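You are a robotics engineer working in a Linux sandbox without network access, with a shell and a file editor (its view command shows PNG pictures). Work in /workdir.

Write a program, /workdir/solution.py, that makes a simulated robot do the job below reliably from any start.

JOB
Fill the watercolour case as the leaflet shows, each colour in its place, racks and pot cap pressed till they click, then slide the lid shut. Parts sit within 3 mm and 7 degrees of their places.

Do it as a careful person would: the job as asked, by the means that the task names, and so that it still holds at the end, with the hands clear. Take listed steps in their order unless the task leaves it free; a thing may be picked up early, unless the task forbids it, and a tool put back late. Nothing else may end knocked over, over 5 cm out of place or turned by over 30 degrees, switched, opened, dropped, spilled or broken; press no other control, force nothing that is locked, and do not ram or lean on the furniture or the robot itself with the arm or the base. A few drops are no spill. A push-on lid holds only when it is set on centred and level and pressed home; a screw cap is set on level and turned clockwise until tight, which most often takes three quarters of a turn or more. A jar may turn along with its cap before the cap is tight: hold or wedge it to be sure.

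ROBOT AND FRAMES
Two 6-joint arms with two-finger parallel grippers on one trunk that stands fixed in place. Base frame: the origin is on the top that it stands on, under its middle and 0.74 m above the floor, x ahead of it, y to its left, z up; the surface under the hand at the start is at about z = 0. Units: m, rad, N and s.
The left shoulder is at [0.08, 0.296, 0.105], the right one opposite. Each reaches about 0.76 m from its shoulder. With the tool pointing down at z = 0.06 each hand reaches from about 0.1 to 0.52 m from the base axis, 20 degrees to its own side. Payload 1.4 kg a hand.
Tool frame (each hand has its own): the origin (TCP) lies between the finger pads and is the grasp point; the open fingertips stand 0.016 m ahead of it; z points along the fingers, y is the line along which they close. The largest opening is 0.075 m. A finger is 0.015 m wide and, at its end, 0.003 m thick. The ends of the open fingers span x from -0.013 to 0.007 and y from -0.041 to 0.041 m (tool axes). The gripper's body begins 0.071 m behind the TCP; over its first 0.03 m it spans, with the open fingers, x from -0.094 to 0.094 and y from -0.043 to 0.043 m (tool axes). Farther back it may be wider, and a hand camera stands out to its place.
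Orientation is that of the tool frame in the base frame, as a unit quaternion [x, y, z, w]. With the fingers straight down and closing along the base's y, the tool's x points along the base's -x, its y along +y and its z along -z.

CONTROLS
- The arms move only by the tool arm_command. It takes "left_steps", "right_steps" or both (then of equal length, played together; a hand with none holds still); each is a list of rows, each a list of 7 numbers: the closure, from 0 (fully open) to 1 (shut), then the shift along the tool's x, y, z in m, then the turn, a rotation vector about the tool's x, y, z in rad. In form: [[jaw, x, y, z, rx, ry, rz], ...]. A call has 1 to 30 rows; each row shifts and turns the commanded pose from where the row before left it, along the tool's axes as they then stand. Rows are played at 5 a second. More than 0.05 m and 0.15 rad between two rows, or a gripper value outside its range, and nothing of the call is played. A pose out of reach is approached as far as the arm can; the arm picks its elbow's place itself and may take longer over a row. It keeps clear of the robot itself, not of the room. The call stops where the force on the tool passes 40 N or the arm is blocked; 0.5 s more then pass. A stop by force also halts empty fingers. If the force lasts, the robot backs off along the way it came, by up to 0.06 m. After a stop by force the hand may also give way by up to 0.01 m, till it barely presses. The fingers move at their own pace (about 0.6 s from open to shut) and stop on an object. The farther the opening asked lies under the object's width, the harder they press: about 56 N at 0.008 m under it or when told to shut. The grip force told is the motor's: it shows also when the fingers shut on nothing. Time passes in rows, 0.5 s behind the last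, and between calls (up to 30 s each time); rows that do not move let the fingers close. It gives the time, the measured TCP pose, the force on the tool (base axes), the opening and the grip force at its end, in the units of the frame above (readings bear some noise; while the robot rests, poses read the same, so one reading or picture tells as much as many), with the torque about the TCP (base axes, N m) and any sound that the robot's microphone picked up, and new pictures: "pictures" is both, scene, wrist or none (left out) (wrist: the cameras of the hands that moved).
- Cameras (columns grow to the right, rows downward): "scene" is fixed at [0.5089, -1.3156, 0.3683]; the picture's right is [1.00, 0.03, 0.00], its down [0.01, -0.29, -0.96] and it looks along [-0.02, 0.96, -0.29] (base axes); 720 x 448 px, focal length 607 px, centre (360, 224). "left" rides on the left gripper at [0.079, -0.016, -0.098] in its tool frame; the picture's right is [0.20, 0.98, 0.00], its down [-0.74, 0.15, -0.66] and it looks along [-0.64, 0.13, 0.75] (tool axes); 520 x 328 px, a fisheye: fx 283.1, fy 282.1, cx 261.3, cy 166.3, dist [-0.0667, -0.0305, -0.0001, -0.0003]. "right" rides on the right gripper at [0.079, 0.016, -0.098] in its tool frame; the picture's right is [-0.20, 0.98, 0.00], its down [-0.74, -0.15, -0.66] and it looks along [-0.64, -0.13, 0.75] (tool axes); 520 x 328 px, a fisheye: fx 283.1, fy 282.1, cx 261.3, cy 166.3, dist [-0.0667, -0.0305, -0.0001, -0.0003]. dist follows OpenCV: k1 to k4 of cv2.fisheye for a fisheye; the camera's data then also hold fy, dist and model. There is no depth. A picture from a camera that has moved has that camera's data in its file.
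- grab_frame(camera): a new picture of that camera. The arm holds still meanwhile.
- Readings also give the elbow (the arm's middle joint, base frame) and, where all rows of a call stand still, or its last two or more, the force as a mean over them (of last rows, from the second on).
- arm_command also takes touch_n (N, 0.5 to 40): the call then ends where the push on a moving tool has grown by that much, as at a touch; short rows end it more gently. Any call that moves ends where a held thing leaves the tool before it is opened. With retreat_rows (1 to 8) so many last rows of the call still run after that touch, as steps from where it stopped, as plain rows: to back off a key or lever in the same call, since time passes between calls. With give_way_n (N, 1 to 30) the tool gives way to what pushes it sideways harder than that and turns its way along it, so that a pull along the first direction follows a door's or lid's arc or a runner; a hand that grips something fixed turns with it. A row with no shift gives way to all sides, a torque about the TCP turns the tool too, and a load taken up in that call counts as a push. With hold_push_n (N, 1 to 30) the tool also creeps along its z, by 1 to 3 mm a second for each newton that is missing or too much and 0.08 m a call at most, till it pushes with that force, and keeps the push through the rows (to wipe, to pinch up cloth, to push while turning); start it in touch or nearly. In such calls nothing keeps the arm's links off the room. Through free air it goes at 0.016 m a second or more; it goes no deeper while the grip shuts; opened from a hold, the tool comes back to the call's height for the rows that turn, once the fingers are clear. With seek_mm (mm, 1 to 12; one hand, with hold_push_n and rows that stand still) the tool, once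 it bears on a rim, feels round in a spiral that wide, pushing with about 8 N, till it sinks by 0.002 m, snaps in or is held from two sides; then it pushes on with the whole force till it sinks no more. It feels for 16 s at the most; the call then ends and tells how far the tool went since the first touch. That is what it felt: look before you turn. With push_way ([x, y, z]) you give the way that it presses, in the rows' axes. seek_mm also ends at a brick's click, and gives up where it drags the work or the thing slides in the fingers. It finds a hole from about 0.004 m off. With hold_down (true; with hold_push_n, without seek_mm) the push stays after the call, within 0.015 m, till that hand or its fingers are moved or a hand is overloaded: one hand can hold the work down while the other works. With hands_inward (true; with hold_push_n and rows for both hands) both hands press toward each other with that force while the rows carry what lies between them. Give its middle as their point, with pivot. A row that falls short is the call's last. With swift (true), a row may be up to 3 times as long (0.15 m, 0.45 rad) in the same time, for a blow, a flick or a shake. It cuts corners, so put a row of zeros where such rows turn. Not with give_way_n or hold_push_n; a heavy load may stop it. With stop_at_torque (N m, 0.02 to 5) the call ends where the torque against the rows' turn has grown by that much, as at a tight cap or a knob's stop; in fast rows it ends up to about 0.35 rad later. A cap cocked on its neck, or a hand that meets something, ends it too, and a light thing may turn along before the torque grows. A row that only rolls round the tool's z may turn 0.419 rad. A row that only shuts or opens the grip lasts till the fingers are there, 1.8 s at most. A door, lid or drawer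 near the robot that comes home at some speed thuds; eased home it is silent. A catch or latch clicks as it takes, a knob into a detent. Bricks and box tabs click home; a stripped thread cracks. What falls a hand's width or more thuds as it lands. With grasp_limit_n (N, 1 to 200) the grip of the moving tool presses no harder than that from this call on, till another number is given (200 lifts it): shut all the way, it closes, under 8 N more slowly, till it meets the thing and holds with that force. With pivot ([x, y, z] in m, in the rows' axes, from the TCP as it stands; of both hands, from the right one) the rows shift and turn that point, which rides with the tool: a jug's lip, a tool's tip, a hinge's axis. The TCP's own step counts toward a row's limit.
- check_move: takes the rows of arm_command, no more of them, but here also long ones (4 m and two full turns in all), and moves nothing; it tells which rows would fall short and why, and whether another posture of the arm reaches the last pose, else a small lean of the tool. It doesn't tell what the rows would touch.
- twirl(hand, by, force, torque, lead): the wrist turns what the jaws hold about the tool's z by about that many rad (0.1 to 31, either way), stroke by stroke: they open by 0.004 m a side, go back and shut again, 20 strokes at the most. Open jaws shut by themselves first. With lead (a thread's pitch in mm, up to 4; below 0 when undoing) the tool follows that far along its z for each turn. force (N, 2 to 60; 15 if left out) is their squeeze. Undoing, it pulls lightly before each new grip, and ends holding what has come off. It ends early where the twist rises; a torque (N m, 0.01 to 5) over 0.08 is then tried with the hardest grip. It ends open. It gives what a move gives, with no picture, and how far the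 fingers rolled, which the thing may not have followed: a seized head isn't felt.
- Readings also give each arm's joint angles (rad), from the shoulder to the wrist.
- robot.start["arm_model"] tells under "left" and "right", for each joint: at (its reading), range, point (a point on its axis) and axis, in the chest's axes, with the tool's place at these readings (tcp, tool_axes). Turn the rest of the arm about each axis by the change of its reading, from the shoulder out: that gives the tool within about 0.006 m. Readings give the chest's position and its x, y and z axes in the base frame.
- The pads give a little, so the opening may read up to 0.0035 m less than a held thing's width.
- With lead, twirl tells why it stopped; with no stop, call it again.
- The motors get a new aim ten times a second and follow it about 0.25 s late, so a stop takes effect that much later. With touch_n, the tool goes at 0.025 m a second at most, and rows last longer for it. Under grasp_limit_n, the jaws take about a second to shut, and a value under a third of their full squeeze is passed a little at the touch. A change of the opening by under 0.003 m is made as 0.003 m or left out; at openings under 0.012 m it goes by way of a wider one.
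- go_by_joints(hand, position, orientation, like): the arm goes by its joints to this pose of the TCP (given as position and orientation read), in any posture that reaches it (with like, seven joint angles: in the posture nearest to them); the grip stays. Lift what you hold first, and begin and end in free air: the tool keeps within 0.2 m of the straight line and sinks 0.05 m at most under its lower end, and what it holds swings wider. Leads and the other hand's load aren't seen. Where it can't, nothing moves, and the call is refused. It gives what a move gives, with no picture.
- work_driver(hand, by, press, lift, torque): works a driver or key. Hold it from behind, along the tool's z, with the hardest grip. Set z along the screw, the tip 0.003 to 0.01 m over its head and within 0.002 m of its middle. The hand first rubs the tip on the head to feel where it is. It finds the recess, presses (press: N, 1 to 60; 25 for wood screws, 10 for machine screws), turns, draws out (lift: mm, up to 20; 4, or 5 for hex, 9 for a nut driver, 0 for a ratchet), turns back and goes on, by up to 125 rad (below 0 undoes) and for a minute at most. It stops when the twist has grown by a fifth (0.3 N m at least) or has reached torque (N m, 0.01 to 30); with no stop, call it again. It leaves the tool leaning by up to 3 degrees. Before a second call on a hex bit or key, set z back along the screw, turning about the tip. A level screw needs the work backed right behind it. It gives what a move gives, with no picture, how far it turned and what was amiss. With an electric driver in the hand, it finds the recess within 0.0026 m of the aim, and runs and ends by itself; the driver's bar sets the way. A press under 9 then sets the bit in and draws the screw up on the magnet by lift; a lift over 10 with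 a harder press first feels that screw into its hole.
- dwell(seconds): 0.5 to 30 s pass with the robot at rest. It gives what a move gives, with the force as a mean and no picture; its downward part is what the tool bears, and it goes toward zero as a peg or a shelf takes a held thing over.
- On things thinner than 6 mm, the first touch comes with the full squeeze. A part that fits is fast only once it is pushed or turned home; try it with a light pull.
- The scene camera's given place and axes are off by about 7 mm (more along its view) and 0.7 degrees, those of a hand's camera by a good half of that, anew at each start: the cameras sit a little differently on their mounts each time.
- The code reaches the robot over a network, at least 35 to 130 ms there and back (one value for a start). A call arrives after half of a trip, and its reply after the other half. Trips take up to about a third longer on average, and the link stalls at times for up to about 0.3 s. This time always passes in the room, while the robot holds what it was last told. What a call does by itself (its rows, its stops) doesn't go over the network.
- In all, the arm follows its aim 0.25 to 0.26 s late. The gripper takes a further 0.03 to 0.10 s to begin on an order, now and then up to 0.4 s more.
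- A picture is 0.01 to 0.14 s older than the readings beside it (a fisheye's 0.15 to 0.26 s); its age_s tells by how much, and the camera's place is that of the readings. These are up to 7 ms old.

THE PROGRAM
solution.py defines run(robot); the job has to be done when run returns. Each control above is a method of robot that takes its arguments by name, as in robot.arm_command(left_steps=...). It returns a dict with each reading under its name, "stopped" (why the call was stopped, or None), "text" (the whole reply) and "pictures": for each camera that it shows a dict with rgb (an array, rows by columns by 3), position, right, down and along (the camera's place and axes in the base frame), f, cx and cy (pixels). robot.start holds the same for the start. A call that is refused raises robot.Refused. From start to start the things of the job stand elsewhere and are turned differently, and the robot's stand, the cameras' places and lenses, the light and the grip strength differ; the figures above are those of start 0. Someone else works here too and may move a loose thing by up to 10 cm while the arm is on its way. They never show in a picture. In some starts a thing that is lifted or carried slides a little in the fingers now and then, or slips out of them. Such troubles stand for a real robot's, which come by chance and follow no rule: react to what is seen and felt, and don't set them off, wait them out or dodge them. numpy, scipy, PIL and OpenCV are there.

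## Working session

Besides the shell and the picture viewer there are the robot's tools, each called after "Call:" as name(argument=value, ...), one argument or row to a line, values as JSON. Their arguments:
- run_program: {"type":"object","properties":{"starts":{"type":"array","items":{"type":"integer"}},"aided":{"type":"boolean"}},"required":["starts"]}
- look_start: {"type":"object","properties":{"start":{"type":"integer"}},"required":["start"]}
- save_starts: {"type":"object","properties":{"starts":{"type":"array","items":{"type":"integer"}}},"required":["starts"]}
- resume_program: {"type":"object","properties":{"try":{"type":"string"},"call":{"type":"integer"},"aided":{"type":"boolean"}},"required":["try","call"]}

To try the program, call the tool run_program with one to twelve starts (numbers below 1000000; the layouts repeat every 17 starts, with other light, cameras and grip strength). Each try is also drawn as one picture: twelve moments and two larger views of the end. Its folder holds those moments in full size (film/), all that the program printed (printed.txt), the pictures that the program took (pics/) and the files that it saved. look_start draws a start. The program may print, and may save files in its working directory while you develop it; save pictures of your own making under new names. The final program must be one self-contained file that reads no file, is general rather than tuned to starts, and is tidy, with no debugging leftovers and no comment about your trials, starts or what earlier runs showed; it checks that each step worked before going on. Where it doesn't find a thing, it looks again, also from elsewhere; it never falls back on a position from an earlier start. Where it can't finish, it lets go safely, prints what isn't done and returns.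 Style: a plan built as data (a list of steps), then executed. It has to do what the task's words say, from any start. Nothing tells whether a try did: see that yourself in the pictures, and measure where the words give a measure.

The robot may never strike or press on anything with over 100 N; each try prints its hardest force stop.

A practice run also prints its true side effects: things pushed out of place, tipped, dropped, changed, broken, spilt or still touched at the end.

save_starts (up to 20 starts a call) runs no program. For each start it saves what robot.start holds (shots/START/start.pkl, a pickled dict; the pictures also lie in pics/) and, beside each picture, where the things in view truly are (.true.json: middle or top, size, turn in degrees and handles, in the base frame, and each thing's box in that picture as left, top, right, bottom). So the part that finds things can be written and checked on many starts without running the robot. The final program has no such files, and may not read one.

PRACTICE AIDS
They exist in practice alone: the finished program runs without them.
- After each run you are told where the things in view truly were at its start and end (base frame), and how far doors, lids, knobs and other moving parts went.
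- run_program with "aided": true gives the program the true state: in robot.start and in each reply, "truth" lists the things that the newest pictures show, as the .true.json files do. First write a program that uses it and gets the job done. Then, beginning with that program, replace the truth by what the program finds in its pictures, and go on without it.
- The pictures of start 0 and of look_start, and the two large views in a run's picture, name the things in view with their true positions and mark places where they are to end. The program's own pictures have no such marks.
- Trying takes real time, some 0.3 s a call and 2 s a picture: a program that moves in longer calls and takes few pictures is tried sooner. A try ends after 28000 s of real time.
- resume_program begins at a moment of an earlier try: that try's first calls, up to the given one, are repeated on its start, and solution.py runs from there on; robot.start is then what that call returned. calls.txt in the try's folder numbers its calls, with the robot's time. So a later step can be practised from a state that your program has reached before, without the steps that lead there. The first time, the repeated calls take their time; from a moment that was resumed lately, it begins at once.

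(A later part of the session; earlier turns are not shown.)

```bash
cd /workdir && cat src/l_worker.py
```

```text
# ---------------------------------------------------------------- the steps of the job

NUDGE_HEIGHT = 0.030
# For a part in its seat: the least share of its edges that show, and how far beside and over the seat it may seem, in mm.
SEATED = {"pan": (0.4, 2, 3.2), "rack": (0.65, 1.5, 2.5), "well": (0.75, 1.6, 2.5), "pot": (0.5, 1.6, 2.5),
          "cap": (0.4, 2.2, 4), "brush": (0.3, 5, 8)}


@dataclass
class Step:
    name: str
    action: object          # the Worker's method that does the step
    kind: Kind = None
    way: object = None      # the Worker's method that leads the part in
    seat: tuple = None      # in the case, in mm
    rim: float = 0.0        # how far over the seat the edge lies that the part has to pass, in mm
    colour: str = None

    @property
    def T(self):
        return pose(MM * np.array(self.seat))


def entries(step):
    """The ways to lead a pan into its seat with one corner first, each as poses in the case, and their worth.

    The tilted part comes down beside its place till it touches, sweeps level till its low corner
    meets the seat's corner, and sinks. The last pose is the one that the corner then has.
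    """
    half, dip = step.kind.half, min(step.rim + 0.3, 3.8)
    ways, worths = [], []
    for x, y, offset in zip(*combinations((1, -1), (1, -1), (-7.5, -5, -2.5))):
        corner, side = half * (x, y, 0), unit(np.array([x, y, 0]))
        drop = 0.54 * MM * dip * np.cross(UP, corner / half ** 2)
        stations = ((offset, 22, 1), (offset, 4, 1), (offset, -dip - 2, 1), (2, -dip - 2, 1), (7, -dip - 3.5, 1),
                    (5.5, -dip - 5.5, 1), (1, -dip - 5, 0), (0, -dip, 1))
        ways.append([step.T @ pose(corner + MM * (a * side + (step.rim + z) * UP)) @ rot(lean * drop) @ pose(-corner)
                     for a, z, lean in stations])
        worths.append(-0.0008 * offset)
    return np.array(ways), np.array(worths)


class Worker(Handler):
    def __init__(self, robot):
        super().__init__(robot)
        self.done = {}      # by the name of each step that is done, the part that it seated
        self.due = 0        # how many clicks should have been heard
        self.misfits = []   # the steps whose part seemed to sit well and yet didn't click

    @property
    def clicks(self):
        return sum(arm.clicks for arm in self.arms)

    def look_over(self, step):
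        self.survey()

    def part_for(self, step):
        """The loose part that a step needs; a pan whose paint doesn't show will do till that is seen."""
        for last_look in (False, True):
            parts = [part for part in self.room.parts if part.kind is step.kind and part.seat is None and part.colour in (step.colour, None)]
            if parts:
                return min(parts, key=lambda part: norm(part.middle - self.room.case.middle) if part.colour == step.colour else 2 - part.score)
            if last_look:
                raise Trouble(f"the {step.name} was not found")
            self.search()

    def install(self, step):
        """Bring a part to its seat, by way of drags and regrasps where needed."""
        room = self.room
        self.press_home()
        for _ in range(12):
            part, seat, fitters = self.part_for(step), None, self.hands
            if part.colour == step.colour:
                if part.kind is LID_KIND:
                    fitters = self.make_room(room.boards[1].drags > 0 or remoteness(room, self.hands, LID_KIND, part.T) > AWKWARD)
                    if not fitters:
                        raise Trouble("there is no room for the lid")
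                elif step.name not in self.misfits and (seat := self.seat_under(part, step)) is not None:
                    return self.fix(part, seat)
                seat = room.case.T @ step.T
            move = first_move(room, self.hands, part, seat, fitters)
            if (move is None or move.cost > AWKWARD + 2.5 * (part.kind.round + move.grasp.by_rim)) and self.bring_nearer(part):
                continue
            if move is None:
                room.phantoms.append((part.kind, part.middle))
                room.parts.remove(part)
                raise Trouble(f"the {step.name} is out of reach")
            note("==", step.name, move.arm.name, move.last, "cost %.1f r %.2f" % (move.cost, norm(part.middle - move.arm.root * (1, 1, 0))),
                 "tilt %.0f>%.0f" % (tilt_of(move.start @ move.grasp.T @ DOWN) / DEG, tilt_of(move.end @ move.grasp.shut @ DOWN) / DEG),
                 "w %.0f c %.1f" % (move.grasp.width / MM, move.grasp.cost))
            if not self.approach(part, move):
                continue
            self.take(part, move)
            if move.last:
                return self.insert(move.arm, step, inv(seat) @ move.end)
            if move.grasp.by_rim:
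                self.put_away(move.arm)
            else:
                self.put(part, move)
        raise Trouble(f"the {step.name} could not be brought home")

    def seat_under(self, part, step):
        """Of a step's equal seats, the one that a part is seen to sit in already; None if it lies elsewhere."""
        found = inv(self.room.case.T) @ part.T
        seat = min(step.T @ part.kind.symmetry, key=lambda seat: norm(between(seat, found)[3:]))
        off = between(seat, found)
        near = norm(off[:3]) < 0.008 and norm(off[3:]) < 0.5
        return seat if near and self.confirm(self.viewer(part.middle), part, seat, []) else None

    def fix(self, part, seat):
        part.seat = seat
        self.room.put_case(self.room.case.T)
        self.due += part.kind in CLICKING_KINDS
        return part

    def insert(self, arm, step, equal):
        """Lead a held part into its seat, turned by one of its symmetries."""
        room, part = self.room, arm.held
        step.way(self, arm, step, equal, self.go(arm, hover(room.case.T @ step.T @ equal @ inv(arm.hold))))
        views = [self.draw_back(arm)]
        if part.kind is LID_KIND:
            return part
        if self.confirm(arm, part, step.T @ equal, views):
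            return self.fix(part, step.T @ equal)
        room.parts.remove(part)
        raise Trouble(f"the {step.name} is not to be seen in its seat")

    def confirm(self, arm, part, seat, views):
        """Look from more and more sides till a part is seen to sit in a seat, nudging a round one; False if it doesn't sit."""
        least, beside, over = SEATED[part.kind.name]
        for nudges_left in (2, 1, 0):
            for _ in range(4 - len(views)):
                views += filter(None, [self.look_round(arm, part.middle, views)])
                score, off = self.seen_off(part.kind, seat, self.aligned(views))
                if len(views) > 1 and score > least and norm(off[:2]) < MM * beside and off[2] < MM * over:
                    return True
            if not (nudges_left and part.kind.round and score > 0.3 and 0.001 < norm(off[:2]) < 0.009 and self.nudge(arm, part, seat, off)):
                return False
            views = [self.room.look(arm)]

    def seen_off(self, kind, seat, views):
        """How well aligned views show a part's top about in a seat, and how far off it they show it."""
        wanted = self.room.case.T @ seat
        rows, shifts, scores = [np.diag([0.3, 0.3, 0.1])], [np.zeros(3)], []
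        for view in views:
            found = fit(view, kind.upper_wire, wanted, (0.003, 0.003, 0.0002, 0.005, 0.005, 0.03), (10, 7, 4, 3, 2),
                        paint_at(view, kind, wanted), hidden=self.room.behind_walls)
            if found.count >= 12:
                ray = apply(wanted, kind.middle + kind.half * UP) - view.eye
                rows.append(found.score * np.c_[np.eye(2), -ray[:2] / ray[2]])
                shifts.append(found.score * (found.T - wanted)[:2, 3])
                scores.append(found.score)
        off = np.linalg.lstsq(np.vstack(rows), np.concatenate(shifts), rcond=None)[0]
        note("SITS", kind.name, np.round(scores, 2).tolist(), off / MM, truth(kind.name, apply(seat, kind.middle) / MM))
        return np.mean(scores or 0), off

    def nudge(self, arm, part, seat, off):
        """Push a round part that leans out of its seat back in with the shut fingers; False if there is no room for them."""
        room, side, way = self.room, unit(off * (1, 1, 0)), norm(off[:2]) + 0.007
        point = apply(room.case.T, np.r_[seat[:2, 3], NUDGE_HEIGHT]) + (part.kind.half[0] + way) * side
        tools = np.vstack(rot_z(heading(side) + np.pi / 2 + HALF_TURN)[:, None] @ rot_y(FROM_ABOVE * DEG) @ DOWN)
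        tools = pose(point) @ tools @ pose(-fingertip(tools))
        costs = tool_costs(room, arm, tools, 0, room.boxes([part]))
        note("== nudge", off / MM, "cost %.1f" % costs.min())
        if not np.isfinite(costs.min()):
            return False
        arm.opening, start = 0, inv(room.case.T) @ tools[costs.argmin()]
        start = self.spot_case(self.go(arm, hover(room.case.T @ start))) @ start
        arm.glide(hover(start, 0.02), start, pace=0.008)
        arm.glide(pose(-way * side) @ start, pace=0.004)
        note("nudged", between(pose(-way * side) @ start, arm.tool), arm.force)
        arm.glide(start, hover(start), still=2)
        return True

    def seated_off(self, arm, step, equal, case):
        """By a picture, the nudge from a seat to the held part."""
        view = self.room.look(arm)
        self.spot_held(arm, view)
        with suppress(Trouble):
            case = self.spot_case(view, 0.003)
        off = between(np.eye(4), inv(case @ step.T) @ view.tool @ arm.hold @ inv(equal))
        note("OFF", off, arm.force, truth(step.kind.name, np.array(step.seat) + step.kind.middle / MM))
        return off

    def corner_in(self, arm, step, equal, view):
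        """Draw a rack's low corner over the floor till it catches in the corner of its shallow recess, and lay the rack flat."""
        y = -np.sign(step.seat[1])
        for attempt, x in enumerate((1, -1) * 3):
            self.spot_held(arm, view)
            case = self.spot_case(view)
            seat, corner = case @ step.T, step.kind.half * (x, y, 0)

            def lead(station, lean, *forces, **options):
                """Bring the corner to a station, in mm toward the recess's corner, with forces that way."""
                T = pose(corner + MM * np.multiply(station, (x, y, 1))) @ rot(lean * DEG * np.array([-8 * y, 4 * x, 0])) @ pose(-corner)
                arm.glide(seat @ T @ equal @ inv(arm.hold), point=apply(arm.hold @ inv(equal), corner),
                          forces=np.multiply(forces or [NO_FORCE], (x, y, 1)) @ seat[:3, :3].T, **options)

            lead((-5, -7, 24), 1, still=0)
            lead((-5, -7, 6), 1, still=0)
            lead((-5, -7, 0), 1, NO_FORCE, (0, 0, -1), pace=0.003)
            lead((1, -6, 0), 1, (0.85, 0, -1), pace=0.002, still=0)
            lead((1, 1, 0), 1, (0.85, 0.85, -1), pace=0.002)
            lead((0.5, 0.5, 0), 0, (0.25, 0.25, -1.4), pace=0.004, still=2)
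            if np.abs(self.seated_off(arm, step, equal, case)[:2]).max() < 0.0013 + 0.0004 * attempt:
                return self.let_go(arm, arm.grasp.width + 0.011)
            view = self.draw_back(arm)
        raise Trouble(f"the {step.name} would not go in")

    def tilt_in(self, arm, step, equal, view):
        """Lead a pan into its cell with one corner first."""
        room, part, tried = self.room, arm.held, np.zeros(12)
        for attempt in range(4):
            self.spot_held(arm, view)
            case = self.spot_case(view)
            ways, worths = entries(step)
            ways = case @ ways @ equal @ inv(arm.hold)
            load = np.c_[apply(arm.hold, part.kind.rim), np.zeros(len(part.kind.rim))]
            boxes = [box for box in room.boxes([part]) if (box[0][2, 3] + MM * box[2][2]) > MM * (step.seat[2] + step.rim + 1.5)]
            q = inverse(arm.root, ways)
            gaps = [room.clearance(arm, q[:, [0, 1, 2, -1]], arm.gap, None, boxes).min(1) + 0.002,
                    room.low_gap(placed(ways[:, :3], load), boxes).min(1) - 0.0015]
            gaps = np.where(arm.slack(q).min(1) > 0.01, np.min(gaps, 0), -1)
            best = (np.minimum(gaps, 0.004) + 0.1 * gaps + worths - 0.0015 * tried).argmax()
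            note("ways", best, "%.1f" % (gaps[best] / MM))
            if gaps[best] < -0.002:
                break
            way = ways[best, :-1]
            tried[best - best % 3:][:3] += 1
            arm.glide(*way[:2], still=0)
            arm.glide(way[2], pace=0.006)
            arm.glide(*shift(z=between(way[2], arm.tool)[2] + 0.0003) @ way[3:5], pace=0.005)
            arm.glide(*way[5:], pace=0.008, still=2)
            off = self.seated_off(arm, step, equal, case)
            if norm(off[:2]) < (0.0035 if off[2] < 0.0025 else 0.002) and off[2] < 0.004 + 0.001 * attempt:
                return self.let_go(arm, arm.grasp.width + 0.011)
            view = self.draw_back(arm)
        raise Trouble(f"the {step.name} would not go in")

    def nudge_in(self, arm, step, equal, view):
        """Set a round part down a little beside its seat, where it tips in, and sweep it home with one finger."""
        room, opening = self.room, arm.grasp.width + 0.008
        self.spot_held(arm, view)
        case = self.spot_case(view)
        tool = case @ step.T @ equal @ arm.grasp.shut
        bottom = tool @ arm.hold
        lowest = np.r_[bottom[:2, 3], apply(bottom, step.kind.rim)[:, 2].min()]
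        down = pose(apply(case @ step.T, MM * step.rim * UP) - lowest) @ tool
        level_with = shift(z=apply(case, NUDGE_HEIGHT * UP)[2] - apply(down, TIP)[:, 2].min()) @ down
        aside, past = {WELL_KIND: (0.003, 0.0105), POT_KIND: (0.003, 0.0085), CAP_KIND: (0.0022, 0.0085)}[step.kind]
        sweeps = np.array([[pose(a * sign * tool[:3, 1]) @ T for a, T in ((-aside, down), (-aside, level_with), (past, level_with))]
                           for sign in (1, -1)])
        boxes = room.boxes([arm.held] + [part for part in room.parts if part.kind is HOLDERS.get(step.kind)])
        gaps = room.clearance(arm, inverse(arm.root, sweeps), opening, None, boxes).min(1)
        note("sweeps", gaps / MM)
        down, start, end = sweeps[gaps.argmax()]
        bias = 0.0018 * unit((down[:3, 3] - arm.root) * (1, 1, 0))     # the hand draws in as it bears down
        arm.glide(*(pose(MM * (z * UP + x * case[:3, 0])) @ down for x, z in ((-4, 32), (-3, 20))), pace=0.008, still=0)
        for attempt in range(4):
            arm.glide(pose(bias + 0.008 * UP) @ down, pose(bias - 0.003 * UP) @ down, pace=0.008, still=2)
            miss = (apply(down, PAD) - apply(arm.tool, PAD)) * (1, 1, 0)
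            note("down", between(down, arm.tool), miss / MM)
            if norm(miss) < 0.4 * aside + 0.0003 * (attempt + 1):
                break
            bias += 0.8 * miss
        self.let_go(arm, opening)
        note("open", truth(step.kind.name, np.array(step.seat) + step.kind.middle / MM))
        arm.glide(start, end, shift(z=0.003) @ level_with, pace=0.005)

    def lay_in(self, arm, step, equal, view):
        """Lower the brush past the end wall, line it up in its forks, push it up to that wall and lay it down."""
        forks = MM * np.array([[-69, 0, 0], [68, 0, 0]])
        self.spot_held(arm, view)
        seat = self.spot_case(view) @ step.T

        def tools(*stations):
            return [seat @ shift(MM * x, 0, MM * z) @ equal @ inv(arm.hold) for x, z in stations]

        arm.glide(*tools((10, 33), (10, 15)), still=2)
        for attempt in range(8):
            with suppress(Trouble):
                seat = self.spot_case(self.room.look(arm)) @ step.T
            arm.glide(*tools((6, 12), (3, 7), (0, 3)), pace=0.006, still=2)
            off = apply(inv(seat) @ arm.tool @ arm.hold @ inv(equal), forks) - forks
            note("lay", off.ravel() / MM, truth("brush", step.seat), arm.force)
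            if np.abs(off[:, 1]).max() < 0.0015 + 0.0002 * attempt:
                break
            arm.glide(shift(z=0.01) @ arm.tool, still=2)
        else:
            raise Trouble("the brush would not line up with its forks")
        arm.glide(*tools((-12, 3), (-11, 0)), pace=0.006)
        self.let_go(arm, arm.grasp.width + 0.008)

    def press(self, part):
        """Press on a seated part with the shut fingers, harder and harder, till it clicks."""
        room, options, clicks = self.room, [], self.clicks
        point = apply(part.T, MM * np.array([CELL_PITCH / 2 * (part.kind is RACK_KIND), 0, 0]))
        point[2] = room.support(point[None], 0.004)[0]
        for arm in self.hands:
            tools = pose(point) @ rot_z(heading(point - arm.root)) @ SLANTS
            tools = tools @ pose(-fingertip(tools))
            costs = tool_costs(room, arm, shift(z=0.003) @ tools, 0, room.furniture())
            options.append((costs.min() + 0.5 * (arm is not self.busy), arm, inv(room.case.T) @ tools[costs.argmin()]))
        _, arm, touch = min(options, key=lambda option: option[0])
        arm.opening = 0
        touch = self.spot_case(self.go(arm, hover(room.case.T @ touch))) @ touch
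        arm.glide(hover(touch, 0.012), shift(z=-0.001) @ touch)
        for force in (6, 12, 17, 22, 28):
            if self.clicks <= clicks:
                arm.push(-force * UP, pace=0.01, still=2)
                note("press", force, between(touch, arm.tool), arm.force, arm.reply.get("heard"))
        arm.push(NO_FORCE, pace=0.01)
        arm.glide(hover(touch), still=2)
        note("PRESSED", truth(part.kind.name, apply(part.seat, part.kind.middle) / MM))

    def press_home(self):
        """Press the racks and the cap, the nearest first, while a click is due; False if it doesn't come."""
        parts = [part for part in self.room.parts if part.kind in CLICKING_KINDS and part.seat is not None]
        for part in sorted(parts, key=lambda part: norm(part.middle - self.busy.tool[:3, 3])):
            if self.clicks < self.due:
                self.press(part)
        heard, self.due = self.clicks >= self.due, min(self.clicks, self.due)
        return heard

    def click(self, step):
        """Press the part that was put in last; without a click it has to be put in anew."""
        if not self.press_home():
            name, part = self.done.popitem()
            part.seat = None
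            self.misfits.append(name)
            raise Trouble("there was no click")

    def thread_in(self, arm, step, equal, view):
        """Feel one corner of the lid into its groove, swing the other in after it, and slide the lid half way."""
        room, lid = self.room, arm.held

        def tool_at(*station):
            return case @ lid_at(*station) @ inv(hold)

        def lead(*stations, forces=(NO_FORCE,), **options):
            """Lead the lid through stations with forces in the case's axes; gives where its corner is, as lid_at counts."""
            arm.glide(*(tool_at(*station) for station in stations), point=apply(hold, LID_CORNER), forces=forces @ case[:3, :3].T, **options)
            corner = apply(inv(case) @ arm.tool @ hold, LID_CORNER) / MM - GROOVE[0] * UP
            note("lead", np.array(stations[-1][:3]), corner, truth("lid"), arm.force)
            return corner

        for _ in range(4):
            self.spot_held(arm, view)
            case, hold = room.case.T, arm.hold @ inv(equal)
            arm.glide(hover(tool_at(20)), pace=0.025, still=2)
            case = self.spot_case(room.look(arm))
            lead((116, LID[1], 22), pace=0.025, still=0)
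            on_walls = lead((116, LID[1], 2, 0, 0, -2), forces=(NO_FORCE, -UP), pace=0.008, still=2)
            case = case @ shift(z=MM * (on_walls[2] + GROOVE[0] - CASE_HEIGHT))
            lead((116, LID[1], 18), (140, 56, 18, 8, 1))
            beside, bias = np.array([117, 60, 4.5, 8, 0.5]), np.zeros(5)
            for _ in range(4):
                miss = beside[:3] - lead(beside + bias + (4, -6, 6, 0, 0), beside + bias, pace=0.006)
                if np.abs(miss).max() < 1.2:
                    break
                bias[:3] += miss
            lead(bias + (117, 65, 4.5, 8, 0.5), forces=(NO_FORCE, (0, 1.5, 0)), pace=0.003)
            lead(bias + (117, 66, -2, 8, 0.5), forces=((0, 1.5, 0), (0, 1.5, -1.2)), pace=0.001)
            lead(bias + (117, 69, 0, 3, 0.5), forces=((0, 1.5, -1),), pace=0.002)
            lead(bias + (114, 69, 0, 0, 0.3), forces=((0, 1, -0.5),), pace=0.001)
            x, y, z = lead(bias + (104, 69, 0, -1, 0.3), forces=((0, 1, -0.5),), pace=0.001)
            if x < 112 and abs(z) < 3:
                stations = [(ahead, y - 1, z + 0.5) for ahead in range(80, -41, -20)]
                able = arm.slack(inverse(arm.root, np.array([hover(tool_at(*station)) for station in stations]))) > 0.03
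                x, y, z = lead(*stations[:max(1, np.cumprod(able).sum())], pace=0.01)
                rise = lead((x, y, z + 8), pace=0.004, still=2)[2] - lead((x, y, z - 2), pace=0.004, still=2)[2]
                note("RISE %.1f" % rise)
                if rise < 5:
                    lid.seat = lid_at(x) @ equal
                    return self.let_go(arm, arm.grasp.opening)
            lead((140, y - 2, z + 1), pace=0.008)
            view = self.draw_back(arm)
        raise Trouble("the lid would not enter its grooves")

    def spot_lid(self, lid):
        """By a picture, the lid's pose in the case, which it may have pushed along."""
        room = self.room
        view = self.look_round(self.busy, lid.middle, []) or room.look(self.busy)

        def filled_case(eye, up):
            return np.vstack([case_wire(eye)] + [part.seated_wire(eye) for part in room.parts if part.kind in (WELL_KIND, CAP_KIND)])

        case, found = (fit(view, wire, sweep(view, wire, T, (0.14, 0.012), 4, 0.1), CASE_DOUBT, (6, 4, 2.5))
                       for T, wire in ((room.case.T, filled_case), (lid.T, lid_wire)))
        seen = inv(case.T) @ found.T
        note("LID", between(LID_SHUT, seen), truth("lid"), "%.2f %.2f" % (case.score, found.score))
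        if min(case.score, found.score) < 0.48 or abs(seen[1, 3]) > 0.005 or seen[0, 3] < LID_SHUT[0, 3] - 0.007:
            raise Trouble("the lid is not to be seen in its grooves")
        lid.seat = shift(seen[0, 3] - LID_SHUT[0, 3]) @ LID_SHUT @ rot_z(np.round(yaw_of(seen) / np.pi) * np.pi)
        room.put_case(case.T)

    def shut(self, step):
        """Slide the lid along its grooves till a picture shows it home."""
        room = self.room
        lid = next(part for part in room.parts if part.kind is LID_KIND)
        for attempt in range(5):
            self.spot_lid(lid)
            short = lid.seat[0, 3] - LID_SHUT[0, 3]
            if short < 0.0005 * attempt:
                return lid
            path = shift(-np.linspace(0, short + 0.008, 3 + int(short / 0.012))) @ lid.seat
            lid.T = self.slide(lid, room.case.T @ path, 1.5)
            self.busy.glide(hover(self.busy.tool, 0.015), hover(self.busy.tool))
        raise Trouble("the lid would not shut")

    def tidy(self, step):
        """Slide the lid's board back to where it stood, if it was drawn up."""
        board = self.room.boards[1]
        while board.drags and np.abs(between(board.T, self.home) / (0.022, 0.022, 1, 1, 1, 0.25)).max() > 1:
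            if board.drags > 9:
                raise Trouble("the board could not be put back")
            self.move_board(board, slide(board.T, self.home))

    def rest(self, step):
        for arm in sorted(self.hands, key=lambda arm: arm is not self.busy):
            self.room.travel(arm, self.room.parked(arm))

    def give_up(self):
        """Put down what is held, if need be on what lies under it, and take the hands away."""
        with suppress(Exception):
            self.recover(everywhere=False)
        for arm in self.hands:
            if arm.held is not None:
                points = apply(arm.tool @ arm.hold, arm.held.kind.rim)
                with suppress(Exception):
                    arm.glide(shift(z=(self.room.support(points, 0) - points[:, 2]).max()) @ arm.tool, still=2)
                with suppress(Exception):
                    self.let_go(arm, arm.grasp.opening)
                    self.draw_back(arm)
        with suppress(Exception):
            self.rest(None)
```

```bash
cd /workdir && sed -n 52,135p src/g_room.py; cat t141.py; grep -n "TROUBLE\|search" runs/071_start215/notes.txt | cut -c1-150 | sed -n 5,16p
```

```text
        return kind.count - sum(part.kind is kind for part in self.parts)

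    def vacant(self, part):
        """Whether a part could be where it seems to be, and not in another one or in a wall of the case."""
        others = [other for other in self.parts if other.kind is not LID_KIND
                  and not (other.kind is HOLDERS.get(part.kind) and other.seat is not None)]
        balls = placed(inv(self.case.T) @ part.T, part.kind.balls)
        depth = max((balls[:, 3] - box_distance(balls[:, :3], *MM * np.array(wall))).max() for wall in CASE_WALLS[:4])
        return depth < 0.0035 and not any(part.overlaps(other) for other in others)

    def bears(self, part):
        """Whether a part in the case lies on something, and not in a seated pan."""
        points = apply(part.T, part.kind.surface)
        gaps = [box_distance(apply(inv(pan.T), points) - pan.kind.middle, -pan.kind.half, pan.kind.half).min()
                for pan in self.parts if pan.kind is PAN_KIND and pan.seat is not None]
        return min(gaps, default=0) > -0.0035 and (points[:, 2] - self.support(points, 0.003)).min() < 0.006

    def name_paints(self):
        for pan, name in match_paints(self.parts)[0].items():
            pan.colour = name

    def behind_walls(self, points, eye):
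        return behind(apply(inv(self.case.T), points), apply(inv(self.case.T), eye), CASE_WALLS[:4])

    def ground(self, points, soft=0.001, grow=0.0):
        """The height of the table or board under points."""
        half = MM * np.array(BOARD_SIZE) + grow
        beside = [box_distance(apply(inv(board.T), points)[..., :2], -half, half) for board in self.boards]
        return MM * BOARD_HEIGHT * ramp(np.min(beside, 0), soft, -soft)

    def furniture(self):
        """The boards and the case as boxes: a pose, and a low and a high corner in mm."""
        if self.case is None:
            return [(self.bench, (-600, -750, 0), (0, 750, CASE_HEIGHT))]
        return ([(board.T, *board.kind.boxes[0]) for board in self.boards]
                + [(self.boards[1].T, *box) for box in SLATS + BRUSH_RESTS]
                + [(self.case.T, *box) for box in CASE_WALLS + FORKS])

    def boxes(self, skip=()):
        prongs = [(board.T, *box) for board in self.boards[1:] for box in PRONGS]
        return self.furniture() + prongs + [(part.T, *box) for part in self.parts if part not in skip for box in part.kind.boxes]

    def support(self, points, grow):
        """The height of what lies under points, loose parts aside, with each thing grown a little."""
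        heights = np.zeros(len(points))
        for T, low, high in self.furniture() + [(part.T, *part.kind.boxes[0]) for part in self.parts if part.seat is not None]:
            over = box_distance(apply(inv(T), points)[:, :2], MM * np.array(low[:2]), MM * np.array(high[:2])) < grow
            heights[over] = np.maximum(heights[over], T[2, 3] + MM * high[2])
        return heights

    def settled(self, kind, T, grow=0.0):
        """The pose in which a part comes to rest if let down from the level pose T."""
        points = apply(T, kind.surface)
        points = points[points[:, 2] < points[:, 2].min() + 0.0008]
        support = self.support(points, grow)
        middle, slope = apply(T, kind.middle), np.zeros(2)
        for step in (0.07, 0.012, 0.002):
            slopes = slope + step * np.c_[(*combinations(around(6, 1), around(6, 1)),)]
            lifts = (support - points[:, 2] - slopes @ (points - middle)[:, :2].T).max(1)
            best = (lifts + 0.0005 * norm(slopes)).argmin()
            slope = slopes[best]
        return pose(middle + lifts[best] * UP) @ rot((slope[1], -slope[0], 0)) @ pose(-middle) @ T

    def low_gap(self, balls, boxes):
        """The gap between balls and the table with these boxes on it, as far as it is small."""
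        gaps = balls[..., 2] - balls[..., 3]
        low = gaps < MM * CASE_HEIGHT + 2 * HEADROOM
        near, least = balls[low], gaps[low]
        for T, *corners in boxes if len(near) else ():
            corners = MM * np.array(corners)
            centre, size = apply(T, corners.mean(0)), norm(corners[1] - corners[0]) / 2 + 2 * HEADROOM
            close = norm(near[:, :2] - centre[:2]) - near[:, 3] < size
            gap = box_distance(apply(inv(T), near[close, :3]), *corners) - near[close, 3]
            least[close] = np.minimum(least[close], gap)
        gaps[low] = least
        return gaps.min(-1)

    def plan_gap(self, poses, outline, boxes):
        """Seen from above, how far an outline at each pose stays from boxes, the robot, the leaflet and the table's edge."""
        depth, width = np.array(self.leaflet_doubt) / MM
        boxes = boxes + [(pose(arm.root), *upright(*FOOT / MM)) for arm in self.arms] + [(np.eye(4), *upright(70, 70, 0))]
        boxes.append((self.leaflet, (-depth, -LEAFLET_WIDTH - width, 0), (300, LEAFLET_WIDTH + width, 0)))
        gaps, size = np.full(len(poses), 2 * HEADROOM), norm(outline).max() + 2 * HEADROOM
        for T, low, high, sign in [(*box, 1) for box in boxes] + [(self.bench, (-570, -700), (WALL / MM, 700), -1)]:
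# t141.py RUN ck a-b c-d: replay a search and list the candidates
from dl import *
import os
w=loadck(sys.argv[1],sys.argv[2]);room=w.room;V,_=views_of(sys.argv[1]);lib.note=lambda *a:None
def rng(s): return [v for part in s.split(',') for a,b in [map(int,part.split('-'))] for c,v in V.items() if a<=c<=b]
views=rng(sys.argv[3]);cv=w.aligned(rng(sys.argv[4])) if len(sys.argv)>4 else []
R=float(os.environ.get("R",.17));middle=w.busy.tool[:3,3]
P=bench_points(room,whole=True);P=P[norm(P[:,:2]-middle[:2])<R+.07]
known=[p for p in room.parts if p.seat is not None or norm((p.middle-middle)[:2])>R]
print('before',' '.join('%s(%.0f %.0f %.0f)'%(p.colour or p.kind.name,*p.middle/MM) for p in room.parts if p not in known));room.parts=list(known);t=time.time()
allp=[]
for name in ('resting_part','parts_in_case'):
    def wrap(f,name=name):
        def g(*a):
            r=f(*a);allp.extend((name[:4],p,merit(room,p)) for p in (r if isinstance(r,list) else [r]));return r
        return g
    setattr(lib,name,wrap(getattr(lib,name)))
find_parts(room,views,P,cv,.35)
def s(p):
    pts=apply(p.T,p.kind.surface);return '%s(%.0f %.0f %.0f t%.0f s%.2f sup %.1f)'%(p.colour or p.kind.name,*p.middle/MM,tilt_of(p.T)/DEG,p.score,(pts[:,2]-room.support(pts,0.003)).min()/MM)
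print(len(views),len(cv),'%.0fs'%(time.time()-t),' '.join(s(p) for p in room.parts[len(known):]))
new=room.parts[len(known):];room.parts=list(known)
for n,p,m in sorted(allp,key=lambda x:-x[2])[:int(os.environ.get('N',6))]: print('  ',n,s(p),'m%.2f'%m,room.vacant(p),None if p.tone is None else np.round(p.tone,1))
90:399 TROUBLE cool rack the rack was not gripped t2 577s
91:421 search 7 views; found [('pink', np.float64(0.74)), ('pan', np.float64(0.38))] 17
94:426 TROUBLE cool rack the left arm was held up: stopped in row 3 (left hand): the held thing left the tool; the commanded pose is now the measured 
108:554 search 36 views; found [('lid', np.float64(0.91)), ('rack', np.float64(0.4)), ('brush', np.float64(0.7)), ('cap', np.float64(0.91)), ('well', 
124:720 search 37 views; found [('lid', np.float64(0.9)), ('rack', np.float64(0.43)), ('brush', np.float64(0.71)), ('cap', np.float64(0.89)), ('well',
127:774 TROUBLE cool rack the cool rack was not found t4 1292s
128:796 search 7 views; found [('orange', np.float64(0.63)), ('black', np.float64(0.54)), ('pink', np.float64(0.42))] 17
144:946 search 36 views; found [('lid', np.float64(0.92)), ('rack', np.float64(0.43)), ('brush', np.float64(0.72)), ('cap', np.float64(0.92)), ('well'
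147:998 TROUBLE cool rack the cool rack was not found t5 1549s
148:1020 search 7 views; found [('purple', np.float64(0.7)), ('orange', np.float64(0.66)), ('brown', np.float64(0.65)), ('yellow', np.float64(0.56)), 
164:1179 search 37 views; found [('lid', np.float64(0.91)), ('rack', np.float64(0.41)), ('brush', np.float64(0.67)), ('cap', np.float64(0.91)), ('well
167:1221 TROUBLE cool rack the cool rack was not found t6 1821s
```

```bash
cd /workdir && grep -h "TROUBLE" runs/0[5-7]*/notes.txt | grep -i "left the tool\|slipped\|come along" | sed 's/^[0-9]* TROUBLE //; s/ the .*//' | sed 's/^\(yellow\|orange\|red\|pink\|purple\|blue\|teal\|green\|brown\|black\) //' | sort | uniq -c; grep "TROUBLE lid\|TROUBLE shut" runs/0[6-7]*/notes.txt | cut -c6-140 | head -30; grep -n "def overlaps" -A8 src/f_parts.py;  grep -n "LOOK_ALIKES =\|HOLDERS =" -A1 src/*.py
```

```text
      1 brush
      2 cool rack
      3 lid
     11 outer well
      6 pan
      4 pot
062_start51/notes.txt:861 TROUBLE lid the right arm was held up: stopped in row 7 (right hand): the held thing left the tool; the comma
063_start71/notes.txt:732 TROUBLE lid the right arm was held up: stopped in row 3 (right hand): the force on the tool passed its limit 
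064_start101/notes.txt:729 TROUBLE shut the lid the case is not where it was t5 1075s
064_start101/notes.txt:755 TROUBLE shut the lid the lid is not where it was t6 1097s
064_start101/notes.txt:856 TROUBLE shut the lid the case is not where it was t7 1175s
064_start69/notes.txt:1923 TROUBLE shut the lid the case is not where it was t9 2275s
071_start213/notes.txt:644 TROUBLE lid the lid is not where it was t1 1087s
071_start219/notes.txt:911 TROUBLE lid the right arm was held up: stopped in row 6 (right hand): the held thing left the tool; the comm
126:    def overlaps(self, other):
127-        if abs(self.middle[2] - other.middle[2]) > sum(np.abs(part.T[2, :3]) @ part.kind.half for part in (self, other)) / 2:
128-            return False
129-        axes = 2 if other.seat is None else 3      # a part may lean on a seated one
130-        return any(box_distance(apply(inv(a.T), b.middle) - a.kind.middle, -a.kind.half, a.kind.half) < 0.9 * b.kind.half[:axes].min()
131-                   for a, b in ((self, other), (other, self)))
132-
133-
134-def paint_at(view, kind, T):
src/f_parts.py:90:HOLDERS = {PAN_KIND: RACK_KIND, CAP_KIND: POT_KIND}
src/f_parts.py-91-WHITE_BARS = {RACK_KIND: bars(RACK[0] - 1.5, RACK[1] - 1.5, CELL_FLOOR, RACK[2], 6), LID_KIND: bars(*LID_BAND, 0, LID[2], 2)}
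src/f_parts.py:92:LOOK_ALIKES = ((LID_KIND,), (RACK_KIND,), (BRUSH_KIND,), (CAP_KIND,), (WELL_KIND, POT_KIND), (PAN_KIND,))
src/f_parts.py-93-
```

```bash
cd /workdir && python - <<'EOF'
from ed import *
sub('src/i_find.py','''def merit(room, part):''','''def propped_parts(room, kind, T, views):
    """The parts that may lie at about the level pose T with one side up on another part."""
    T, guesses = room.settled(kind, T), []
    for side in kind.half * ((1, 0, 0), (-1, 0, 0), (0, 1, 0), (0, -1, 0)):
        guesses.append(T @ pose(-side) @ rot(min(0.006 / norm(side), 0.4) * np.cross(unit(side), UP)) @ pose(side))
    return [examine(kind, guess, best_views(views, kind, T), (0.004, 0.004, 0.002, 0.08, 0.08, 0.08)) for guess in guesses]


def merit(room, part):''')
sub('src/i_find.py','''    def belief(part):''','''    def dropped(kind):
        return any(part.kind is kind and part.seat is None for part in room.carried)

    def belief(part):''')
sub('src/i_find.py','not any(other.kind is part.kind and other.seat is None for other in room.carried):','not dropped(part.kind):')
sub('src/i_find.py','''                if not leaning:
                    places = [T for T in candidates(room, views, kind, rest, plan_at) if room.vacant(Part(kind, T))]
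                    found += [resting_part(room, kind, T, outside) for T in places[:2 * room.missing(kind) + 8]]
''','''                if not leaning:
                    places = [T for T in candidates(room, views, kind, rest, plan_at) if room.vacant(Part(kind, T))]
                    found += [resting_part(room, kind, T, outside) for T in places[:2 * room.missing(kind) + 8]]
                elif dropped(kind) and kind is not BRUSH_KIND:
                    upright = [part for part in found if part.kind is kind and part.T[2, 2] > 0.9 and not room.case.covers(part)]
                    for part in sorted(filter(room.vacant, upright), key=rank)[-2:]:
                        found += propped_parts(room, kind, levelled(part.T), outside)
''')
EOF
./build.sh; grep -n "def levelled" -A6 src/a_geometry.py; sed -i "s/for name in ('resting_part','parts_in_case')/for name in ('resting_part','parts_in_case','propped_parts')/" t141.py; R=.9 N=0 python t141.py 071_start215 t4 600-774 | cut -c1-900 | tail -1
```

```text
119:def levelled(T):
120-    """T turned the short way so that one of its axes stands upright."""
121-    axis = np.abs(T[2, :3]).argmax()
122-    way = np.cross(T[:3, axis] * np.sign(T[2, axis]), UP)
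123-    return nudge(T, np.r_[0, 0, 0, unit(way) * np.arcsin(norm(way))])
124-
125-
56 0 17s lid(395 -76 12 t0 s0.89 sup -3.7) brush(285 -66 18 t0 s0.71 sup -0.6) cap(171 27 9 t14 s0.89 sup -1.0) well(38 -93 9 t0 s0.88 sup 0.2) well(228 -215 8 t4 s0.79 sup -5.9) pot(286 -182 18 t2 s0.77 sup -0.9) teal(157 433 8 t26 s0.80 sup -3.6) green(468 432 12 t1 s0.72 sup -0.8) purple(179 660 14 t1 s0.68 sup 0.4) red(258 447 13 t0 s0.64 sup 0.3) brown(263 637 14 t1 s0.63 sup 0.4) yellow(208 606 13 t1 s0.60 sup 0.1) orange(312 656 14 t1 s0.58 sup 0.6) blue(385 434 13 t0 s0.46 sup -0.2) black(318 442 13 t0 s0.44 sup 0.1) pink(384 670 13 t1 s0.37 sup 0.0)
```

```bash
cd /workdir && sed -i 's/for n,p,m in sorted(allp,key=lambda x:-x\[2\])/for n,p,m in sorted([x for x in allp if os.environ.get("K",x[1].kind.name)==x[1].kind.name],key=lambda x:-x[2])/' t141.py; K=rack R=.9 N=10 python t141.py 071_start215 t4 600-774 | tail -10 | cut -c1-150; sed -n 120,127p runs/071_start215/notes.txt | cut -c1-100; python -c "
from dl import *
w=loadck('071_start215','t4');print([(p.kind.name,p.seat is None) for p in w.room.carried])"
```

```text
   rest rack(386 24 15 t1 s0.43 sup -4.5) m0.34 True [10.1 10.9 11.5]
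   rest rack(363 664 11 t0 s0.28 sup -0.1) m0.28 True [16.1 15.9 16. ]
   rest rack(406 23 28 t14 s0.36 sup -4.3) m0.27 True [10.2 10.9 11.6]
   rest rack(402 -175 12 t0 s0.45 sup 1.0) m0.17 True [ 9.9 10.8 11.9]
   rest rack(355 -135 16 t2 s0.42 sup -4.1) m0.17 True [ 9.9 10.8 11.9]
   rest rack(-23 -130 5 t0 s0.13 sup 0.0) m0.12 True [10.2 10.3  9.9]
   rest rack(351 -82 14 t6 s0.33 sup -10.8) m0.10 True [10.1 11.  12. ]
   rest rack(314 -49 14 t8 s0.31 sup -3.7) m-0.05 True [10.  11.  12.3]
   rest rack(313 -34 22 t2 s0.31 sup 4.3) m-0.06 True [10.1 11.  12.4]
   rest rack(308 -21 17 t8 s0.30 sup -4.4) m-0.10 True [10.  10.9 12.4]
720 case 0.81 n 699 [-3.1 0.2 -0.1 | 0.4 1.0 0.3]
720 case 0.79 n 603 [1.8 0.5 1.0 | 0.3 0.5 -0.4]
720 case 0.81 n 801 [-0.4 -2.1 1.4 | -0.1 0.7 0.2]
720 case 0.79 n 688 [-2.6 1.0 -0.2 | -0.0 1.0 0.3]
720 search 37 views; found [('lid', np.float64(0.9)), ('rack', np.float64(0.43)), ('brush', np.float
774   again [('lid', np.float64(0.89)), ('brush', np.float64(0.72)), ('cap', np.float64(0.89)), ('we
774 EXC 
774 TROUBLE cool rack the cool rack was not found t4 1292s
[('rack', False), ('rack', False)]
```

```bash
cd /workdir && python - <<'EOF'
from ed import *
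sub('src/i_find.py','''    def dropped(kind):
        return any(part.kind is kind and part.seat is None for part in room.carried)

''','')
sub('src/i_find.py','not dropped(part.kind):','not any(other.kind is part.kind and other.seat is None for other in room.carried):')
sub('src/i_find.py','elif dropped(kind) and','elif room.mishaps and')
EOF
./build.sh; K=rack R=.9 N=5 python t141.py 071_start215 t4 600-774 | tail -6 | cut -c1-650; python vw.py 071_start215 409 412 421 431 -s 1.1 -c 2 >/dev/null
```

```text
56 0 19s lid(395 -76 12 t0 s0.89 sup -3.7) rack(384 23 24 t22 s0.40 sup -13.1) brush(285 -66 18 t0 s0.71 sup -0.6) cap(171 27 9 t14 s0.89 sup -1.0) well(38 -93 9 t0 s0.88 sup 0.2) well(228 -215 8 t4 s0.79 sup -5.9) pot(286 -182 18 t2 s0.77 sup -0.9) teal(157 433 8 t26 s0.80 sup -3.6) green(468 432 12 t1 s0.72 sup -0.8) purple(179 660 14 t1 s0.68 sup 0.4) red(258 447 13 t0 s0.64 sup 0.3) brown(263 637 14 t1 s0.63 sup 0.4) yellow(208 606 13 t1 s0.60 sup 0.1) orange(312 656 14 t1 s0.58 sup 0.6) black(321 442 25 t6 s0.48 sup 9.9) blue(385 435 20 t13 s0.46 sup 3.5) pan(320 442 13 t179 s0.40 sup 0.1)
   prop rack(384 23 24 t22 s0.46 sup -13.1) m0.40 True [10.3 11.  11.6]
   prop rack(384 23 24 t21 s0.46 sup -13.0) m0.39 True [10.3 11.  11.6]
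   prop rack(384 23 24 t20 s0.45 sup -12.8) m0.39 True [10.3 11.  11.6]
   prop rack(364 661 24 t26 s0.39 sup 4.3) m0.39 True [16.  16.1 16.5]
   prop rack(386 24 17 t3 s0.44 sup -5.4) m0.36 True [10.2 10.9 11.5]
```

```bash
cd /workdir && cat > t157.py <<'EOF'
from dl import *
w=loadck('071_start215','t4');room=w.room;V,_=views_of('071_start215');lib.note=lambda *a:None
views=[v for c,v in V.items() if 600<=c<=774];T=flat(.364,.661,0,.006)
from lib import *
vs=sorted(views,key=lambda v:-worth(v,T[:3,3]))[:4];ims=[]
for v in vs:
    u=v.project(T[:3,3][None])[0];im=canvas(v,2.5,1);x,y=(u*2.5).astype(int);im=np.pad(im,((200,200),(200,200),(0,0)));ims.append(im[y:y+400,x:x+400].copy())
sheet(ims,4)
EOF
python t157.py
```

```text
(no output)
```

View /workdir/pics/a.png

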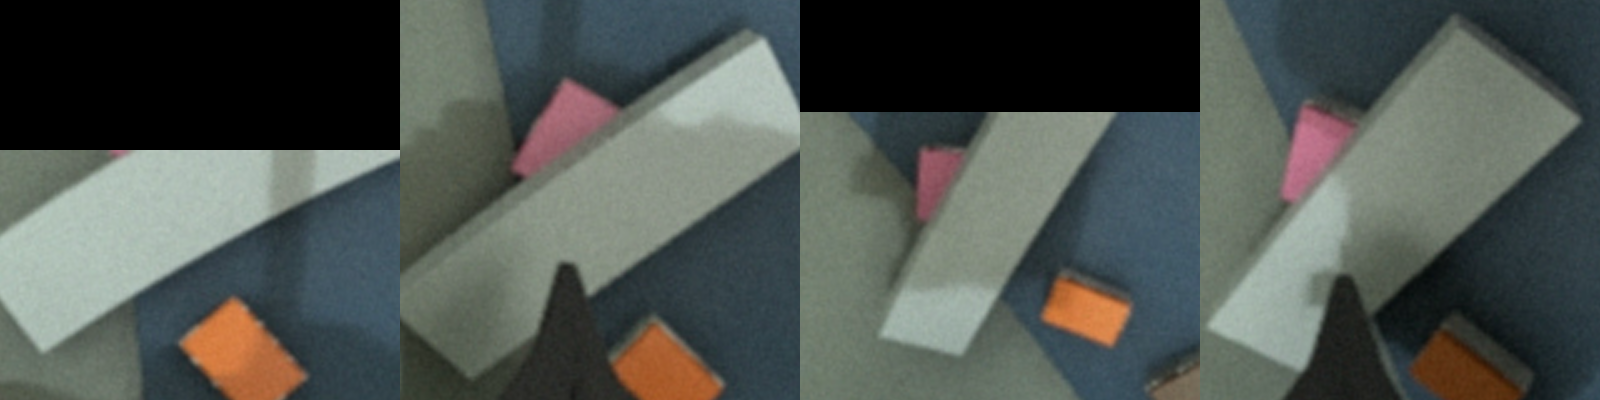

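```bash
cd /workdir && python - <<'EOF'
from ed import *
cut('src/i_find.py','    T, guesses = room.settled(kind, T), []','def merit(','''    T = room.settled(kind, T)
    middle, views, guesses = apply(T, kind.middle), best_views(views, kind, T), []
    for side in np.vstack([sign * (T[:3, :3] * kind.half).T[np.abs(T[2, :3]) < 0.7] for sign in (1, -1)]):
        lean = min(0.006 / norm(side), 0.4)
        guesses.append(pose(middle + lean * norm(side) * UP) @ rot(lean * np.cross(unit(side), UP)) @ pose(-middle) @ T)
    parts = [examine(kind, guess, views, (0.004, 0.004, 0.002, 0.08, 0.08, 0.08)) for guess in guesses]
    return [replace(part, score=part.score - 0.1) for part in parts]


''')
sub('src/i_find.py','''                    upright = [part for part in found if part.kind is kind and part.T[2, 2] > 0.9 and not room.case.covers(part)]
                    for part in sorted(filter(room.vacant, upright), key=rank)[-2:]:
''','''                    level_ones = [part for part in found if part.kind is kind and room.vacant(part) and not room.case.covers(part)]
                    for part in sorted(level_ones, key=rank)[-4:]:
''')
EOF
./build.sh; grep -n "_KIND = " -A2 src/f_parts.py | cut -c1-170; K=rack R=.9 N=5 python t141.py 071_start215 t4 600-774 | tail -6 | cut -c1-650
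```

```text
80:PAN_KIND = Kind("pan", 10, pan_wire, [upright(10, 15, 14)], rot_z(HALF_TURN), (ON_SIDE, ON_END, OVER), (6, 10, 13))
81:RACK_KIND = Kind("rack", 2, rack_wire, [upright(*RACK)], rot_z(HALF_TURN))
82:WELL_KIND = Kind("well", 2, well_wire, [upright(16, 16, 17)], rot_z(ALL_ROUND), (ON_SIDE,), mouth=WELL_MOUTH)
83:POT_KIND = Kind("pot", 1, pot_wire, [upright(19, 19, 24)], rot_z(ALL_ROUND), (ON_SIDE,))
84:CAP_KIND = Kind("cap", 1, cap_wire, [upright(21.2, 21.2, 9)], rot_z(ALL_ROUND), (ON_SIDE,), (11, 11, 9), mouth=18.5)
85:BRUSH_KIND = Kind("brush", 1, brush_wire, [((-80, -4.5, -4.5), (80, 4.5, 4.5))], rot_x(ALL_ROUND), (), (35, 1, 3), 7.5)
86:LID_KIND = Kind("lid", 1, lid_wire, [upright(*LID), upright(*HANDLE)], rot_z(HALF_TURN), propped=7, weight=1.8)
87:CASE_KIND = Kind("case", 1, case_wire, [upright(CASE_LENGTH, CASE_WIDTH, CASE_HEIGHT)], rot_z([0]), outline=case_outline, warmth=1)
88:BOARD_KIND = Kind("board", 2, board_wire, [upright(*BOARD_SIZE, BOARD_HEIGHT)], rot_z([0]), outline=board_outline, warmth=-1)
89-LARGE_KINDS, CLICKING_KINDS = (LID_KIND, CASE_KIND, BOARD_KIND), (RACK_KIND, CAP_KIND)
90-HOLDERS = {PAN_KIND: RACK_KIND, CAP_KIND: POT_KIND}
56 0 20s lid(395 -76 12 t0 s0.89 sup -3.7) brush(285 -66 18 t0 s0.71 sup -0.6) cap(171 27 9 t14 s0.89 sup -1.0) well(38 -93 9 t0 s0.88 sup 0.2) well(228 -215 8 t4 s0.79 sup -5.9) pot(286 -182 18 t2 s0.77 sup -0.9) teal(157 433 8 t26 s0.80 sup -3.6) green(468 432 12 t1 s0.72 sup -0.8) purple(179 660 14 t1 s0.68 sup 0.4) red(258 447 13 t0 s0.64 sup 0.3) brown(263 637 14 t1 s0.63 sup 0.4) yellow(208 606 13 t1 s0.60 sup 0.1) orange(312 656 14 t1 s0.58 sup 0.6) blue(385 434 13 t0 s0.46 sup -0.2) black(318 442 13 t0 s0.44 sup 0.1) pan(321 441 22 t176 s0.38 sup 7.7)
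   rest rack(386 24 15 t1 s0.43 sup -4.5) m0.34 True [10.1 10.9 11.5]
   prop rack(384 22 24 t21 s0.36 sup -13.0) m0.29 True [10.3 11.  11.6]
   prop rack(384 23 24 t22 s0.36 sup -13.1) m0.29 True [10.3 11.  11.6]
   rest rack(363 664 11 t0 s0.28 sup -0.1) m0.28 True [16.1 15.9 16. ]
   rest rack(406 23 28 t14 s0.36 sup -4.3) m0.27 True [10.2 10.9 11.6]
```

```bash
cd /workdir && cat > t158.py <<'EOF'
from dl import *
import glob
for D in sorted(glob.glob('runs/0[5-7]*')):
    try: L=pickle.load(open(D+'/log.pkl','rb'))['log']
    except Exception: continue
    g=None;name=''
    steps={int(l.split()[0]):l.split(' STEP ')[1][:10].split(' s')[0].strip() for l in open(D+'/notes.txt') if ' STEP ' in l and l[0].isdigit()}
    for c,n,k,rep in L:
        name=steps.get(c,name)
        if 'grasp_limit_n' in k: g=(c,rep)
        if rep.get('stopped') and 'left the tool' in rep['stopped'] and g:
            a='left' if 'left hand' in rep['stopped'] else 'right';p,p0=np.array(rep[a+'_position']),np.array(g[1][a+'_position'])
            print(D[5:].replace('_start',' '),name,'calls',c-g[0],'t %.1f'%(rep['clock']-g[1]['clock']),'moved %.0f z %.0f'%(norm((p-p0)[:2])/MM,p[2]/MM),end=' | ')
EOF
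python t158.py
```

```text
054 31 black pan calls 48 t 89.9 moved 205 z 86 | 054 33 red pan calls 6 t 12.6 moved 319 z 42 | 055 31 lid calls 1 t 2.0 moved 1 z 87 | 055 33 outer well calls 1 t 1.6 moved 7 z 17 | 056 17  calls 5 t 10.7 moved 301 z 39 | 062 51 yellow pan calls 1 t 1.6 moved 0 z 90 | 062 51 teal pan calls 1 t 1.8 moved 11 z 73 | 062 51 lid calls 1 t 1.8 moved 2 z 91 | 063 80 green pan calls 1 t 1.7 moved 1 z 87 | 064 85 pot calls 1 t 2.2 moved 1 z 83 | 069 200 green pan calls 1 t 1.9 moved 0 z 87 | 069 200 brush calls 1 t 1.7 moved 0 z 83 | 069 211 outer well calls 200 t 342.3 moved 178 z 26 | 071 215 cool rack calls 27 t 37.4 moved 132 z 99 | 071 217 cool rack calls 3 t 5.1 moved 127 z 99 | 071 217 pot calls 1 t 2.2 moved 8 z 90 | 071 219 lid calls 1 t 1.8 moved 3 z 87 | 
```

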